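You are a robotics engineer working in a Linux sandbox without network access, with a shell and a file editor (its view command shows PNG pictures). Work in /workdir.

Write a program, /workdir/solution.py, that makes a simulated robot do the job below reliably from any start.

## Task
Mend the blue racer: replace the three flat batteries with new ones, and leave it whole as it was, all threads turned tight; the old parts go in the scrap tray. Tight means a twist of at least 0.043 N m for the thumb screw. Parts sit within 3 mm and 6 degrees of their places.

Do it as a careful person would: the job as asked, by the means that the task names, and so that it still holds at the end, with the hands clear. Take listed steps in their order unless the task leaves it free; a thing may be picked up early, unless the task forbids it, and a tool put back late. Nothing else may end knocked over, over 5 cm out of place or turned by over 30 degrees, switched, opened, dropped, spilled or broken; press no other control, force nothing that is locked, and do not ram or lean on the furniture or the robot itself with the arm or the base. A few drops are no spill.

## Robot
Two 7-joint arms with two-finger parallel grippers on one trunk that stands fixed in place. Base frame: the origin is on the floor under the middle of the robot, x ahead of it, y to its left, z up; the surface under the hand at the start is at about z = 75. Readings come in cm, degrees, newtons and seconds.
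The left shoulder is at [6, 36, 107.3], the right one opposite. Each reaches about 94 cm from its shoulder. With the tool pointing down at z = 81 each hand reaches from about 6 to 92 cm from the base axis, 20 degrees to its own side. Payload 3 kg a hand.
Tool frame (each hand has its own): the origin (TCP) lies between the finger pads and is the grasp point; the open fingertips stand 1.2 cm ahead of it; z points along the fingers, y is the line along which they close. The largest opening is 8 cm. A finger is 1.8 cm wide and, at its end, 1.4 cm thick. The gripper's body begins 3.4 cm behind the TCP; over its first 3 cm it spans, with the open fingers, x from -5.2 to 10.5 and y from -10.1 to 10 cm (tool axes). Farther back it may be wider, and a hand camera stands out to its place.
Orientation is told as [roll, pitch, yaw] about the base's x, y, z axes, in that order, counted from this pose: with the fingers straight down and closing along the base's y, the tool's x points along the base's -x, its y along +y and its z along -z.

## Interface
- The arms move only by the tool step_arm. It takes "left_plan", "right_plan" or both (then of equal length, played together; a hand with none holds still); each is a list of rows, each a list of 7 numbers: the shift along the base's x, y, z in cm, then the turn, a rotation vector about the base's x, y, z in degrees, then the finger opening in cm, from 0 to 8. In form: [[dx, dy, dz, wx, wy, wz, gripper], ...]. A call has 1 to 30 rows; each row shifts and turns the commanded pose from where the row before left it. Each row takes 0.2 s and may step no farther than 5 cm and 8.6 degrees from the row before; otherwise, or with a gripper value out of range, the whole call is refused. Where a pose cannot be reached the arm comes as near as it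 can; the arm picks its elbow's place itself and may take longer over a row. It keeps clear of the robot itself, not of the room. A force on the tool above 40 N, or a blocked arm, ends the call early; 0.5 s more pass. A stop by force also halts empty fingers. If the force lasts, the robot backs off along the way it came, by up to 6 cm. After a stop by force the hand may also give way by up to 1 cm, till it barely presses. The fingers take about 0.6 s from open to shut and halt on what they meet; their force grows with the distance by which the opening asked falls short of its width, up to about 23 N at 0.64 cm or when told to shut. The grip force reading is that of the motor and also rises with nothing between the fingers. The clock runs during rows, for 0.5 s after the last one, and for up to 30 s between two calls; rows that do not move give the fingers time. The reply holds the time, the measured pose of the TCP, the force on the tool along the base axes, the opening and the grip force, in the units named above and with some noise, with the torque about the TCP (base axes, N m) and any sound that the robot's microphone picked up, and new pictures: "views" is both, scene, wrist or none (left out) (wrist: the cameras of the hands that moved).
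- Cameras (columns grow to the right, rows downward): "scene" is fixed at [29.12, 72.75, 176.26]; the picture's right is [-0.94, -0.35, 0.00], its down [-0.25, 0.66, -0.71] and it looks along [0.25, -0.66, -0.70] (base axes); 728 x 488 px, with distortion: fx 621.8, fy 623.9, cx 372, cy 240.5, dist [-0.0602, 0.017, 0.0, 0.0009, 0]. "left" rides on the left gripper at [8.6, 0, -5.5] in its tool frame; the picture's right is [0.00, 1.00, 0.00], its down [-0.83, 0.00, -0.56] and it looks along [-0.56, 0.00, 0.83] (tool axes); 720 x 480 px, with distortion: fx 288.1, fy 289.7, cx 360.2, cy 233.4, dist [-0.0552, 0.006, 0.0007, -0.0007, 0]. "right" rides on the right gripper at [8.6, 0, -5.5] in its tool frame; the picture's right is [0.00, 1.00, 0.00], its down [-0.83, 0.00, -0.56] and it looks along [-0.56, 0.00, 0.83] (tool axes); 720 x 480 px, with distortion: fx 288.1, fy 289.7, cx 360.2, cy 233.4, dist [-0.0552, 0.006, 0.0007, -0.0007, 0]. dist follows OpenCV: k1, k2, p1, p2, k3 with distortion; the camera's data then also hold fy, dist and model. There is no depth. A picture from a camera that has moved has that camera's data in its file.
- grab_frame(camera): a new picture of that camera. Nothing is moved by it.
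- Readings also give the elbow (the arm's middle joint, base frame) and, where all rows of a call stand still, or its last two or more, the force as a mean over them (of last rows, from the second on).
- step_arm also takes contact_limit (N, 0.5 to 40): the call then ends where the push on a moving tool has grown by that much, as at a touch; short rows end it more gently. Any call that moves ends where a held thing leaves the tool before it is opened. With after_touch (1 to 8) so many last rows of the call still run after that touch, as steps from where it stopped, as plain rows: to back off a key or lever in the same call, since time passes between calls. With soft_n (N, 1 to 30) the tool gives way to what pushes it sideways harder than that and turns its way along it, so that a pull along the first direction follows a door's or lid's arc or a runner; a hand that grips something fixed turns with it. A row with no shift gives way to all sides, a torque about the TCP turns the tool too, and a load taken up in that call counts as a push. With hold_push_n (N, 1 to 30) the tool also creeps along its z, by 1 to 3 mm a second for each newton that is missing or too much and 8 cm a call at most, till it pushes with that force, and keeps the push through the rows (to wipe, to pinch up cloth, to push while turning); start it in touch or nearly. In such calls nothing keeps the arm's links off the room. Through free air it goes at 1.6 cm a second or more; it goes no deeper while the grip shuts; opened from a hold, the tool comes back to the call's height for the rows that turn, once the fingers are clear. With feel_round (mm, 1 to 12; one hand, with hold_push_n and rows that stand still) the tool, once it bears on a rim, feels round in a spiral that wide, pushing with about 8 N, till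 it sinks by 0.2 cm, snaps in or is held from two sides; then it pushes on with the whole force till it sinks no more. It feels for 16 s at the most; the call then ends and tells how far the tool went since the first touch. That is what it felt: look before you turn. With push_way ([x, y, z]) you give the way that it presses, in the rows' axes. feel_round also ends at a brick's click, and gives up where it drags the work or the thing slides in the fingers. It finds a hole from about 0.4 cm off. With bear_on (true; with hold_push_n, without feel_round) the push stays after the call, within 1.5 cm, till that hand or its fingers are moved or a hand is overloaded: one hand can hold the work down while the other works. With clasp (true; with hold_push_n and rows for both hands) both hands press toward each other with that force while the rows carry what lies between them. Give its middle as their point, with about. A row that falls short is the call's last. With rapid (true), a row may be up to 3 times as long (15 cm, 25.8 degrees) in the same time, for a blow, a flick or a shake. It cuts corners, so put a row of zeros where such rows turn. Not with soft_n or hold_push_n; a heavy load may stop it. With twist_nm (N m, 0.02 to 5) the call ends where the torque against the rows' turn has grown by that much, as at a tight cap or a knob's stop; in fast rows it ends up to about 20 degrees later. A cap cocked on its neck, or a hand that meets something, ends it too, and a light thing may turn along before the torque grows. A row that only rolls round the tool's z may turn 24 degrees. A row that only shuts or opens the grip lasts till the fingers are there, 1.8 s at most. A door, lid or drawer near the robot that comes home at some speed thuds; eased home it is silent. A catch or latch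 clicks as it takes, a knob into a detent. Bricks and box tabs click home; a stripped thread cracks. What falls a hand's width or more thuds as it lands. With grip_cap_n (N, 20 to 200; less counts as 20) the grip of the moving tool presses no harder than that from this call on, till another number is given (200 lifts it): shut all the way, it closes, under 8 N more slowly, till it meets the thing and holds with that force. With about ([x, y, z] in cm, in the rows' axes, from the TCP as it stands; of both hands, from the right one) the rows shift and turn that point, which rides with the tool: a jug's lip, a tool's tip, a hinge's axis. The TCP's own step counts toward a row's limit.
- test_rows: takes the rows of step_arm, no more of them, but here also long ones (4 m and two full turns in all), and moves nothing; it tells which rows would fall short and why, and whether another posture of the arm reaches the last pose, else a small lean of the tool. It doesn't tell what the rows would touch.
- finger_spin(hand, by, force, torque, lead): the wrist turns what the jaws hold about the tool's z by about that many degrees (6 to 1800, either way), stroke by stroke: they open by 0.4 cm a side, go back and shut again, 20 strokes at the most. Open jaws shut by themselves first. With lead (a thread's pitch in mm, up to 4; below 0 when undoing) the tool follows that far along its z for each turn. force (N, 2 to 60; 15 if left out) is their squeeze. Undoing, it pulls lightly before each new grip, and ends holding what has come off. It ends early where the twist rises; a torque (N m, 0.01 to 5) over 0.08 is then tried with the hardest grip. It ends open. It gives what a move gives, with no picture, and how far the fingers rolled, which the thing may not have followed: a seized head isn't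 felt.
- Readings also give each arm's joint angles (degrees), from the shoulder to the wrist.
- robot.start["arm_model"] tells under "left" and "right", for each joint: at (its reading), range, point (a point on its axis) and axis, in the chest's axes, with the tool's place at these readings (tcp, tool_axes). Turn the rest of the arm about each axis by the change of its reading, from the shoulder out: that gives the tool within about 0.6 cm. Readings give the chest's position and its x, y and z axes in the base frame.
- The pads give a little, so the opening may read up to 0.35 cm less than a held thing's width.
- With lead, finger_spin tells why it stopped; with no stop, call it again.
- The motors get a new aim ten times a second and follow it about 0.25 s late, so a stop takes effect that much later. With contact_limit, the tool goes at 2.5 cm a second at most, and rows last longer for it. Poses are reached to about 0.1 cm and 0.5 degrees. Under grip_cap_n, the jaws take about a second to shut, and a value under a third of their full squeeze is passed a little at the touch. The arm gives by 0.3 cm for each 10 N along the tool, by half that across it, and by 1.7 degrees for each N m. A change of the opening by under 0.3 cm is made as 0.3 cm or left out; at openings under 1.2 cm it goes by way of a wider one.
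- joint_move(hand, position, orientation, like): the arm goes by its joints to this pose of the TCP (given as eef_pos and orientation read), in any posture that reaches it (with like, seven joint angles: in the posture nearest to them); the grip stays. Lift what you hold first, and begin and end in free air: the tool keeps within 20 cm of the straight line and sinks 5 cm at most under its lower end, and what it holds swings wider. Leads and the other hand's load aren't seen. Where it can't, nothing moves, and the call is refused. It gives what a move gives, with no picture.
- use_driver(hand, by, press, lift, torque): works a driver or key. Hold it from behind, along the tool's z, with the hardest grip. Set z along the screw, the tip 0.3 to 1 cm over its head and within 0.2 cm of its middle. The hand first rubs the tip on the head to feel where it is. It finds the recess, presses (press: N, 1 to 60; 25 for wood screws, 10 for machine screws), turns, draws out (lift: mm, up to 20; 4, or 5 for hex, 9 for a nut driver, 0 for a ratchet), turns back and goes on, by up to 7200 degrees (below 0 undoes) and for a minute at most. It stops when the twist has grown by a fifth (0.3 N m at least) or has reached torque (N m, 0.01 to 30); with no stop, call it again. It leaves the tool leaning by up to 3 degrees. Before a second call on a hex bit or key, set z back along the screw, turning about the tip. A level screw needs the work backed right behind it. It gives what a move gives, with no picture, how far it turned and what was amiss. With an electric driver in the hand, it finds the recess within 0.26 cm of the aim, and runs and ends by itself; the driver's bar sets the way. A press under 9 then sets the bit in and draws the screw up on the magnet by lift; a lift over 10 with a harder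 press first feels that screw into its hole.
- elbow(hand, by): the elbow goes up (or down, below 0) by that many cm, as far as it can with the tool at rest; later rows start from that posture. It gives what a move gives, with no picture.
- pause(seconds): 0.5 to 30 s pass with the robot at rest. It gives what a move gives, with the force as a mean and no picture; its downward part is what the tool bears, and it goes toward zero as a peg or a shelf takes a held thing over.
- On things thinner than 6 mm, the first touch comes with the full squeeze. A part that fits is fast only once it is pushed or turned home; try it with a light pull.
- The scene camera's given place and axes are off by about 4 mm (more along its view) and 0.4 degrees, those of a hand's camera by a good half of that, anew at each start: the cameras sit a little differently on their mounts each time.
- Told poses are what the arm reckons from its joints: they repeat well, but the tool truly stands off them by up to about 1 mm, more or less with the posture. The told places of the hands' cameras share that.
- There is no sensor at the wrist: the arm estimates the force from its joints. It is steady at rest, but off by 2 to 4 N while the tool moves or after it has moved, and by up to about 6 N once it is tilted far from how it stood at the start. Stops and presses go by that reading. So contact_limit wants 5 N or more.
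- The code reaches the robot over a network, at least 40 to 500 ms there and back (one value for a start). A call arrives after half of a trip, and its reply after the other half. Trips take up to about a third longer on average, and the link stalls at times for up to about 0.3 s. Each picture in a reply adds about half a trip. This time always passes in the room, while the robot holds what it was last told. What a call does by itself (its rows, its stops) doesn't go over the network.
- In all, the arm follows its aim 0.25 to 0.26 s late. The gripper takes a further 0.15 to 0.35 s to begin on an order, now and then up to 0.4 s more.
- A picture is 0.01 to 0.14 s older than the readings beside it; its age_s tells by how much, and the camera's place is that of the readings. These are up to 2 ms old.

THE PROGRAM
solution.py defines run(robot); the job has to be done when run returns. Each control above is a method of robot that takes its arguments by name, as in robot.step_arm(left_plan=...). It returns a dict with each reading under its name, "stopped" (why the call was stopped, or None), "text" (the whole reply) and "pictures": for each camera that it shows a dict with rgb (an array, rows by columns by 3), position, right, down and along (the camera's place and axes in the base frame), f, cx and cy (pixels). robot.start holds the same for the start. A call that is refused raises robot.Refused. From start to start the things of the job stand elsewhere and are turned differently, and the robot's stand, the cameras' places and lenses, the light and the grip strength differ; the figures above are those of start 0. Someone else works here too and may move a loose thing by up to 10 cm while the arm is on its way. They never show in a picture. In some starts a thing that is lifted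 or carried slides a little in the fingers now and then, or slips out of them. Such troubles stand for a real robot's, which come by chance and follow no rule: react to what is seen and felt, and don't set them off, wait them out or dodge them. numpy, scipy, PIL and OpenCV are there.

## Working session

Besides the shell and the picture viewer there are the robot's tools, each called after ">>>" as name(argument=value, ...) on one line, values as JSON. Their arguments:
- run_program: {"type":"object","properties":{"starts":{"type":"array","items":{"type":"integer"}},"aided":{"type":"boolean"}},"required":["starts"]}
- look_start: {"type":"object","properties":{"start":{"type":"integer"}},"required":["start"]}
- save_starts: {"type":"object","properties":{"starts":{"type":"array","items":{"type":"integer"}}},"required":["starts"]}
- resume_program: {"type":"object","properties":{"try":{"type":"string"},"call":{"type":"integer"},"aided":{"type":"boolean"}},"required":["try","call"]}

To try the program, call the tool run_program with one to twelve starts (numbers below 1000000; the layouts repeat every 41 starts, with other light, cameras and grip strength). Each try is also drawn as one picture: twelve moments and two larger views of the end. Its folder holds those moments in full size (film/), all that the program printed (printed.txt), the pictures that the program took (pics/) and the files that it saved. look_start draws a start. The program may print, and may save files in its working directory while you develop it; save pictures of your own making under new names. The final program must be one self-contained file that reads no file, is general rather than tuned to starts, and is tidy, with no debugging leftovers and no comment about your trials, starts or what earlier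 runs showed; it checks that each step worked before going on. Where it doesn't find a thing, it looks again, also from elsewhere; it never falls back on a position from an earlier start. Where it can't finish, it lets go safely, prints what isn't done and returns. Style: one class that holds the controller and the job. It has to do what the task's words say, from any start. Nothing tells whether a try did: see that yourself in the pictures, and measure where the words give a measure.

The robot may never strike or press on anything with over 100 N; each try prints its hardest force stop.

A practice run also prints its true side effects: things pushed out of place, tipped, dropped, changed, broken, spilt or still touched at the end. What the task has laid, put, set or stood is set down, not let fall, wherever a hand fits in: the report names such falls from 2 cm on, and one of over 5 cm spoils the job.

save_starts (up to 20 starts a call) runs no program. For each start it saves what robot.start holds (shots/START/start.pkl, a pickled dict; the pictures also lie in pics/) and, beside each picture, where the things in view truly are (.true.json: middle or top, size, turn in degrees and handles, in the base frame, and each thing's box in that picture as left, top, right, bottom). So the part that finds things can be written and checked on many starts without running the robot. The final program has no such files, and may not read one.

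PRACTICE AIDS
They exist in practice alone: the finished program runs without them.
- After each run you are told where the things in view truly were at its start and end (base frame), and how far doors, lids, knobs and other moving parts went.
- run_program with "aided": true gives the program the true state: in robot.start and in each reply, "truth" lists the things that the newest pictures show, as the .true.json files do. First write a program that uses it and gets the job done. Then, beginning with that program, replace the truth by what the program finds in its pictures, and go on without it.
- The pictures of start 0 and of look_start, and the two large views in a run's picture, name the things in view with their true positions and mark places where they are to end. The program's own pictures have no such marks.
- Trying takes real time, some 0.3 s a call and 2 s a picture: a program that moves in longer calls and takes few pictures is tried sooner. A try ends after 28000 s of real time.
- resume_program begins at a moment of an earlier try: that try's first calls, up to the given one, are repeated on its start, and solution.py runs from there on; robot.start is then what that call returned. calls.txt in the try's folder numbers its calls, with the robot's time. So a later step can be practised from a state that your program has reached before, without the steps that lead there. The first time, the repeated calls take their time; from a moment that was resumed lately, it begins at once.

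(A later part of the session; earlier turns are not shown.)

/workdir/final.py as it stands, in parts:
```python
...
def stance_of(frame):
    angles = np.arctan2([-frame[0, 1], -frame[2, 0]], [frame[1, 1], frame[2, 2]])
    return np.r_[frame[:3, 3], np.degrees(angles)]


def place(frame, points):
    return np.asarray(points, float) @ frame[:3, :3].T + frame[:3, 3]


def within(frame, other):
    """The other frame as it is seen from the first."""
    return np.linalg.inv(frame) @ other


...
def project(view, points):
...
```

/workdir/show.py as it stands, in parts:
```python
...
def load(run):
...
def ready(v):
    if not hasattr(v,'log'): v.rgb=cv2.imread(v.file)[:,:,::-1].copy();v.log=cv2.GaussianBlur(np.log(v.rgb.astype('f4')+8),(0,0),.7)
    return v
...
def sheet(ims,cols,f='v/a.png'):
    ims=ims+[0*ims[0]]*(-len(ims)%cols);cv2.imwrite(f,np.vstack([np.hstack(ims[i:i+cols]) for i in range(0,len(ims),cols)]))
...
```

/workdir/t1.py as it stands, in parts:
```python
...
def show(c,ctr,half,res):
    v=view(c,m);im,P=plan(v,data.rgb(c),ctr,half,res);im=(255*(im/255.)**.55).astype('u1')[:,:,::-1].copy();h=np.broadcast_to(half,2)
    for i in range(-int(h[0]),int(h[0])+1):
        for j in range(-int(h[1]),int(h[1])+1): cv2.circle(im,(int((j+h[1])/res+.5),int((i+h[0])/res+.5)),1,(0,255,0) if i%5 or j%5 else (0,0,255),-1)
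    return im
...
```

```bash
cd /workdir && awk '/^c21[5-9] |^c22[0-1] |^c24[0-9] |^c25[0-3] |^c27[6-9] |^c28[0-6] /{p=1} /^c222 |^c254 |^c287 /{p=0} p' runs/033_start21/log.txt | grep -v "settle<\|RECOG" | cut -c1-150 | tail -42; cat show.py | head -40
```

```text
     fit see<sight [52] m 0.0 d [0.0, 0.0, 0.0, 0.0, 0.0]
     fit see<sight [52] m 0.0 d [0.0, 0.0, 0.0, 0.0, 0.0]
     fit see<sight [52] m 0.0 d [0.0, 0.0, 0.0, 0.0, 0.0]
   SEE a flat battery False [69.71, 6.46, 77.26, -101.23, -1.07] err None
PRINT c221 a flat battery is not where it was
c240 469.1 l travel<look_round<look_over [69.79, 6.55, 93.04] [-0.1, -0.1, -99.9] Fz 1.3 Mz -0.02 w 7.99 j [-9, 44, -56]  
c241 PIC left
c242 472.2 l travel<look_round<look_over [69.67, 6.58, 93.17] [-0.1, 0.3, 179.9] Fz -1.5 Mz -0.07 w 7.99 j [-17, 57, -131]  
c243 PIC left
   PLAN a flat battery left [69.18, 6.58, 78.82, -194.09, 16.0] cost 2.5 (90, 0, 0)
c244 480.4 l travel<reach_for<take [69.29, 6.62, 88.89] [0.0, 15.9, 165.9] Fz 0.2 Mz 0.05 w 6.08 j [-21, 54, -132]  
c245 PIC left
     fit see<sight [61] m 0.89 d [-0.01, 0.04, 0.0, 0.98, 0.0]
     fit see<sight [61] m 0.82 d [-0.03, 0.02, 0.0, 1.02, 0.0]
     fit see<sight [61] m 0.05 d [1.4, 1.19, -0.0, 0.6, 0.0]
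   SEE a flat battery True [69.62, 6.51, 77.22, -103.11, -0.13] err None
c246 484.5 l descend<reach_for<take [69.17, 6.74, 81.12] [0.0, 15.8, 167.0] Fz 2.4 Mz 0.12 w 6.08 j [-17, 47, -127]  
c247 PIC left
     fit see<sight [62] m 0.5 d [-0.01, 0.18, -0.0, -3.86, -0.0]
     fit see<sight [62] m 0.33 d [-0.15, -0.58, -0.0, -1.66, -0.0]
     fit see<sight [62] m 0.0 d [0.49, -0.28, 0.0, 0.0, 0.0]
   SEE a flat battery True [69.61, 6.69, 77.22, -106.97, -0.13] err None
c252 490.9 l reach_for<take<scrap [69.2, 6.9, 78.92] [0.0, 15.8, 163.1] Fz 1.2 Mz 0.27 w 6.08 j [-16, 46, -130]  
c253 493.9 l close_on<take<scrap [69.16, 6.9, 78.93] [-0.2, 15.9, 163.1] Fz 1.6 Mz 0.12 w 0.0 j [-16, 46, -130]  
PRINT c253 the fingers have missed a flat battery
c276 546.2 l travel<look_round<look_over [69.63, 6.74, 93.05] [0.1, 0.2, -179.9] Fz 0.3 Mz -0.02 w 7.99 j [-18, 58, -130]  
c277 PIC left
   PLAN a flat battery left [68.9, 6.22, 78.51, -14.0, -28.0] cost 5.3 (90, 0, 0)
c278 558.1 l travel<reach_for<take [68.96, 6.34, 88.99] [0.1, -28.2, -14.1] Fz 0.4 Mz 0.17 w 6.1 j [16, 6, 42]  
c279 PIC left
     fit see<sight [71] m 0.69 d [-0.07, 0.03, 0.0, -0.91, 0.0]
     fit see<sight [71] m 0.89 d [-0.05, 0.0, 0.0, -1.36, 0.0]
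     fit see<sight [71] m 0.28 d [1.99, 0.41, 0.0, 0.39, -0.0]
   SEE a flat battery True [69.57, 6.04, 77.11, -105.36, -1.9] err None
c280 562.4 l descend<reach_for<take [68.87, 6.29, 80.81] [0.1, -28.2, -15.2] Fz 1.6 Mz 0.24 w 6.1 j [22, -1, 47]  
c281 PIC left
     fit see<sight [72] m 0.6 d [0.07, 0.04, -0.0, -3.4, 0.0]
     fit see<sight [72] m 0.86 d [0.07, -0.03, 0.01, -4.92, 0.0]
     fit see<sight [72] m 0.04 d [-0.73, 0.07, -0.0, -0.05, -0.0]
   SEE a flat battery True [69.64, 6.01, 77.12, -110.28, -1.9] err None
c286 568.4 l reach_for<take<scrap [69.01, 6.36, 79.26] [0.3, -28.2, -20.4] Fz 0.2 Mz 0.27 w 6.1 j [19, 0, 42] stopped in row 7 (left hand): the force 
PRINT c286 the fingers do not get round a flat battery
"""python3 show.py run pattern [max] [half] [zoom]: overlays of fits"""
import sys,pickle,re,glob,os,cv2,numpy as np
import final as F
def load(run):
    views,fits=pickle.load(open(f'runs/{run}/fits.pkl','rb'))
    files=sorted(glob.glob(f'runs/{run}/pics/*.png'),key=lambda f:int(os.path.basename(f).split('_')[0]))
    first={h:[f for f in files if os.path.basename(f)==f'000_{h}.png'] for h in F.SIDE};rest=[f for f in files if not os.path.basename(f).startswith('000_')];k=0
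    for v in views:
        v.clear=np.unpackbits(v.clear).reshape(480,720)
        if v.call<=0: v.file=(first[v.hand] or [None])[0]
        else: v.file=rest[k];k+=1
    return views,fits
def ready(v):
    if not hasattr(v,'log'): v.rgb=cv2.imread(v.file)[:,:,::-1].copy();v.log=cv2.GaussianBlur(np.log(v.rgb.astype('f4')+8),(0,0),.7)
    return v
def draw(v,parts,frames,half=100,zoom=2,text=''):
    ready(v);c=F.project(v,F.place(frames[-1],np.mean([p.mean(0) for p,_ in parts],0))).round().astype(int);im=(255*(v.rgb/255.)**.55).astype('u1')[:,:,::-1].copy()
    im[cv2.Canny(v.clear*255,50,100)>0]=(255,0,255)
    im=cv2.warpAffine(im,np.array([[zoom,0,(half-c[0])*zoom+(zoom-1)/2],[0,zoom,(half-c[1])*zoom+(zoom-1)/2]],float),(int(2*half*zoom),)*2,flags=cv2.INTER_CUBIC)
    for T,col in zip(frames[::-1],((0,255,0),(0,0,255))):
        for P,w in parts:
            o=F.outline(v,T,P,np.eye(3))
            if o:
                for p in o[0][::(1 if col[1] else 3)]: cv2.circle(im,tuple(((p-c+half)*zoom+(zoom-1)/2).round().astype(int).tolist()),1,col,-1)
    cv2.putText(im,text,(3,14),0,.45,(0,255,255));return im
def sheet(ims,cols,f='v/a.png'):
    ims=ims+[0*ims[0]]*(-len(ims)%cols);cv2.imwrite(f,np.vstack([np.hstack(ims[i:i+cols]) for i in range(0,len(ims),cols)]))
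np.set_printoptions(suppress=True,linewidth=200,precision=2)
if __name__=='__main__':
    views,fits=load(sys.argv[1]);a=sys.argv[3:]+[None]*3;half=int(a[1] or 110);zoom=float(a[2] or 1.6)
    ims=[draw(views[n],parts,[f0,f1],half,zoom,f'{n} {st} {m:.2f}') for st,ns,parts,f0,f1,m,*_ in fits for n in ns[:1] if re.search(sys.argv[2],f'{st} #{n}#')][:int(a[0] or 15)]
    sheet(ims,int(1800/ims[0].shape[1]))
```

```bash
cd /workdir && cat > jig.py <<'E'
import sys,show,cv2,numpy as np,final as F
views,fits=show.load(sys.argv[1]);car=views[-1].car;ims=[]
for n in map(int,sys.argv[2:]):
    v=show.ready(views[n]);im=(255*(v.rgb/255.)**.7).astype('u1')[:,:,::-1].copy();im=cv2.resize(im,None,fx=1.4,fy=1.4,interpolation=cv2.INTER_CUBIC)
    for x,y,a,b,t in F.JIG[1:]:
        if a>20 and y<0: continue
        c=np.array([[x-a,y-b,t],[x+a,y-b,t],[x+a,y+b,t],[x-a,y+b,t],[x-a,y-b,t]])
        p=np.concatenate([np.linspace(c[i],c[i+1],12) for i in range(4)]);p=F.place(car,p)
        p=p[((p-v.at)@v.axes[2])>3]
        if len(p): cv2.polylines(im,[((F.project(v,p)+.5)*1.4-.5).round().astype('i4')],False,(0,255,0),1)
    cv2.putText(im,str(n),(3,14),0,.5,(0,255,255));ims.append(im[:620])
show.sheet(ims,2)
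E
python3 - <<'E'
import pickle,numpy as np,final as F
v,f=pickle.load(open('runs/033_start21/fits.pkl','rb'))
car=v[-1].car
for x in v[:62]:
    if x.st.startswith('look_round'): print(x.n,np.round(F.stance_of(F.within(car,x.tool))[:4]).astype(int).tolist(),end=' ')
E
```

```text
2 [-1, 17, 20, -125] 3 [-7, 16, 20, -45] 4 [0, 6, 13, -130] 5 [-3, 6, 13, -20] 6 [-5, 3, 7, 90] 7 [-5, 3, 7, 0] 8 [-5, 3, 7, -90] 13 [-16, 9, 14, -70] 14 [-16, 9, 14, 30] 16 [-3, 7, 13, -50] 17 [0, 6, 13, -160] 18 [-4, 5, 7, 90] 19 [-4, 5, 7, -180] 20 [-3, 5, 7, -90] 25 [16, 9, 14, -110] 26 [16, 9, 14, 150] 43 [15, 10, 8, -150] 44 [17, 11, 8, -70] 45 [19, 13, 8, 10] 46 [19, 13, 8, 90] 47 [13, 7, 10, -30] 48 [13, 7, 10, -110] 49 [13, 7, 10, 170] 50 [13, 7, 10, 90] 53 [23, 6, 8, -30] 54 [20, 5, 8, -110] 55 [18, 8, 8, 170] 56 [21, 11, 8, 90] 57 [9, 9, 10, -30] 58 [9, 9, 10, -110] 59 [9, 9, 10, 170] 60 [9, 9, 10, 90] 
```

```bash
cd /workdir && python3 jig.py 033_start21 58 59 60 14
```

```text
(no output)
```

View /workdir/v/a.png

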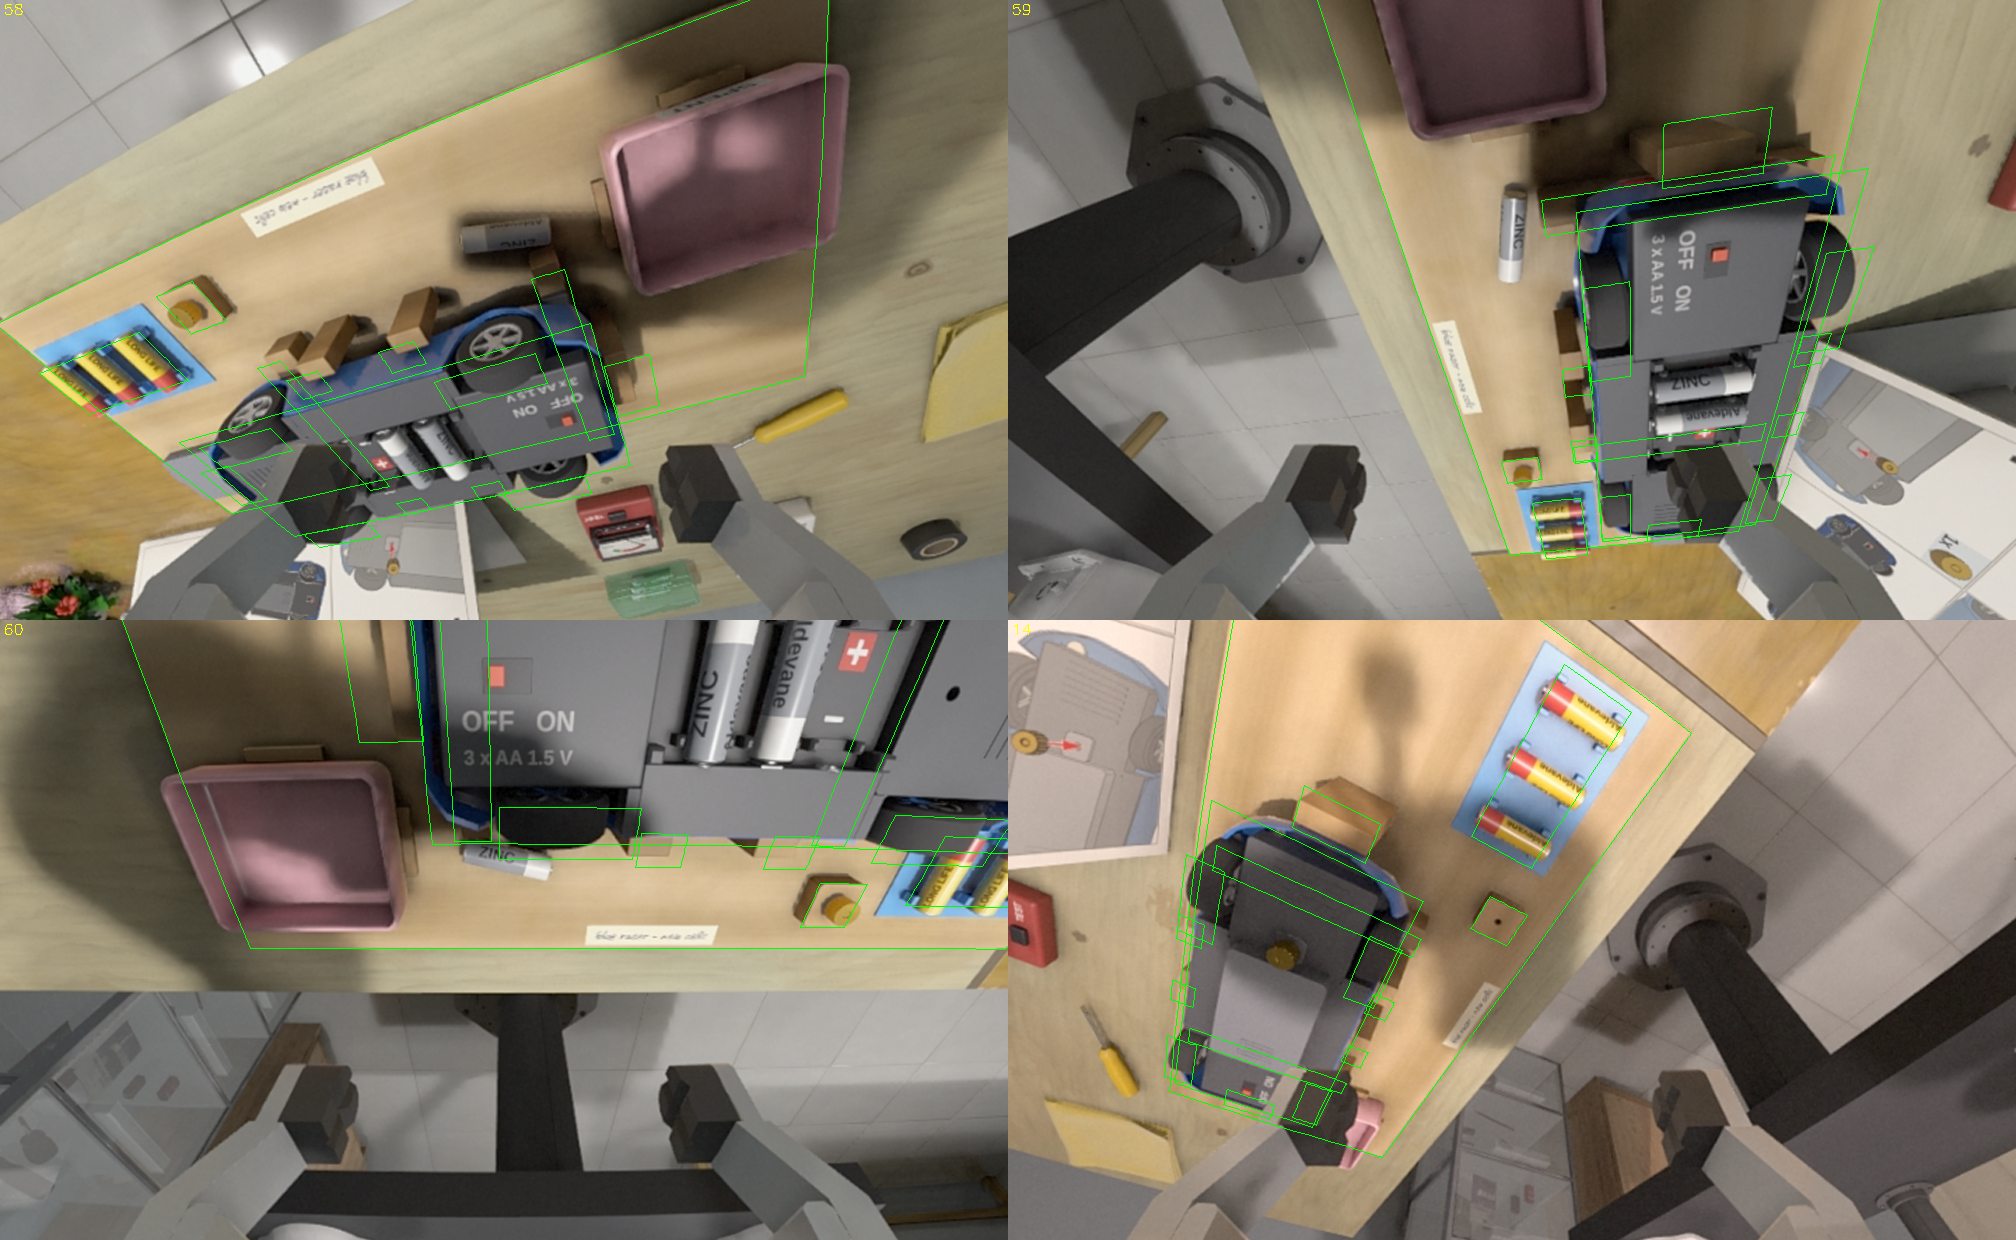

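```bash
cd /workdir && grep -h "heard" runs/033_start2[34]/log.txt runs/033_start19/log.txt | sed 's/\[[-0-9., ]*\]//g' | cut -c1-170; grep -h -B1 "LOWER the cover" runs/033_start22/log.txt | grep "^c" | sed -n 2,8p | cut -c1-200;  grep -h -B1 "LOWER a new" runs/0{28,30,31,33}*/log.txt | grep LOWER | awk '{print $5}' | tr '\n' ' '
```

```text
c161 325.1 l close_on<unlatch<take   Fz 4.1 Mz 0.05 w 5.86 j   ['heard: pop']
c366 628.2 l touch<lower<insert   Fz 11.0 Mz -0.06 w 5.86 j   ['heard: snap']
c164 331.1 r close_on<unlatch<take   Fz 0.8 Mz 0.12 w 5.86 j   ['heard: pop']
c371 639.5 r touch<lower<insert   Fz 5.9 Mz 0.14 w 5.86 j   ['heard: snap']
c174 399.9 l unlatch<take<remove_cover   Fz -0.9 Mz 0.2 w 5.85 j   ['heard: pop']
c378 813.7 l travel<look_round<look_over   Fz -0.5 Mz 0.34 w 3.48 j  stopped in row 8 (left hand): the held thing left the tool;  ['heard: thud']
c528 1091.0 l touch<lower<insert   Fz 7.0 Mz 0.13 w 5.85 j   ['heard: snap']
c897 1745.2 r touch<lower<insert [78.55, -3.14, 85.58] [0.2, -0.2, 89.6] Fz 2.2 Mz 0.18 w 5.86 j [16, 17, -59] stopped in row 14 (right hand): the force on the tool change 
c903 1754.2 r touch<lower<insert [78.57, -2.9, 85.58] [0.2, -0.2, 89.5] Fz 1.6 Mz 0.34 w 5.86 j [16, 17, -59] stopped in row 16 (right hand): the force on the tool change 
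c909 1763.0 r touch<lower<insert [78.59, -3.28, 85.51] [-0.1, 0.1, 89.5] Fz 2.2 Mz 0.22 w 5.86 j [16, 17, -59] stopped in row 15 (right hand): the force on the tool change 
c913 1770.6 r touch<lower<insert [78.41, -3.11, 84.97] [-0.5, 0.2, 89.5] Fz 12.0 Mz 0.12 w 5.86 j [16, 17, -59]  
c919 1780.1 r touch<lower<insert [78.75, -3.13, 84.93] [-0.4, 0.1, 89.6] Fz 12.1 Mz 0.22 w 5.86 j [16, 16, -60]  
c925 1789.8 r touch<lower<insert [78.52, -2.99, 84.9] [-0.5, 0.0, 89.5] Fz 11.0 Mz 0.1 w 5.86 j [16, 16, -59]  
c931 1799.4 r touch<lower<insert [78.7, -3.23, 84.91] [-0.2, 0.1, 89.5] Fz 10.5 Mz 0.1 w 5.86 j [16, 16, -60]  
-0.01 -0.05 -0.05 -0.07 -0.02 -0.01 -0.02 -0.01 -0.08 -0.07 -0.04 -0.04 0.07 -0.04 0.01 -0.01 -0.05 -0.09 -0.07 0.25 -0.04 -0.2 0.01 -0.03 -0.01 -0.02 -0.04 -0.03 -0.0 -0.02 -0.08 -0.09 -0.09 0.02 -0.02 -0.13 -0.05 -0.04 -0.07 -0.04 0.0 0.01 -0.03 -0.02 -0.03 -0.01 -0.04 0.04 -0.02 0.14 
```

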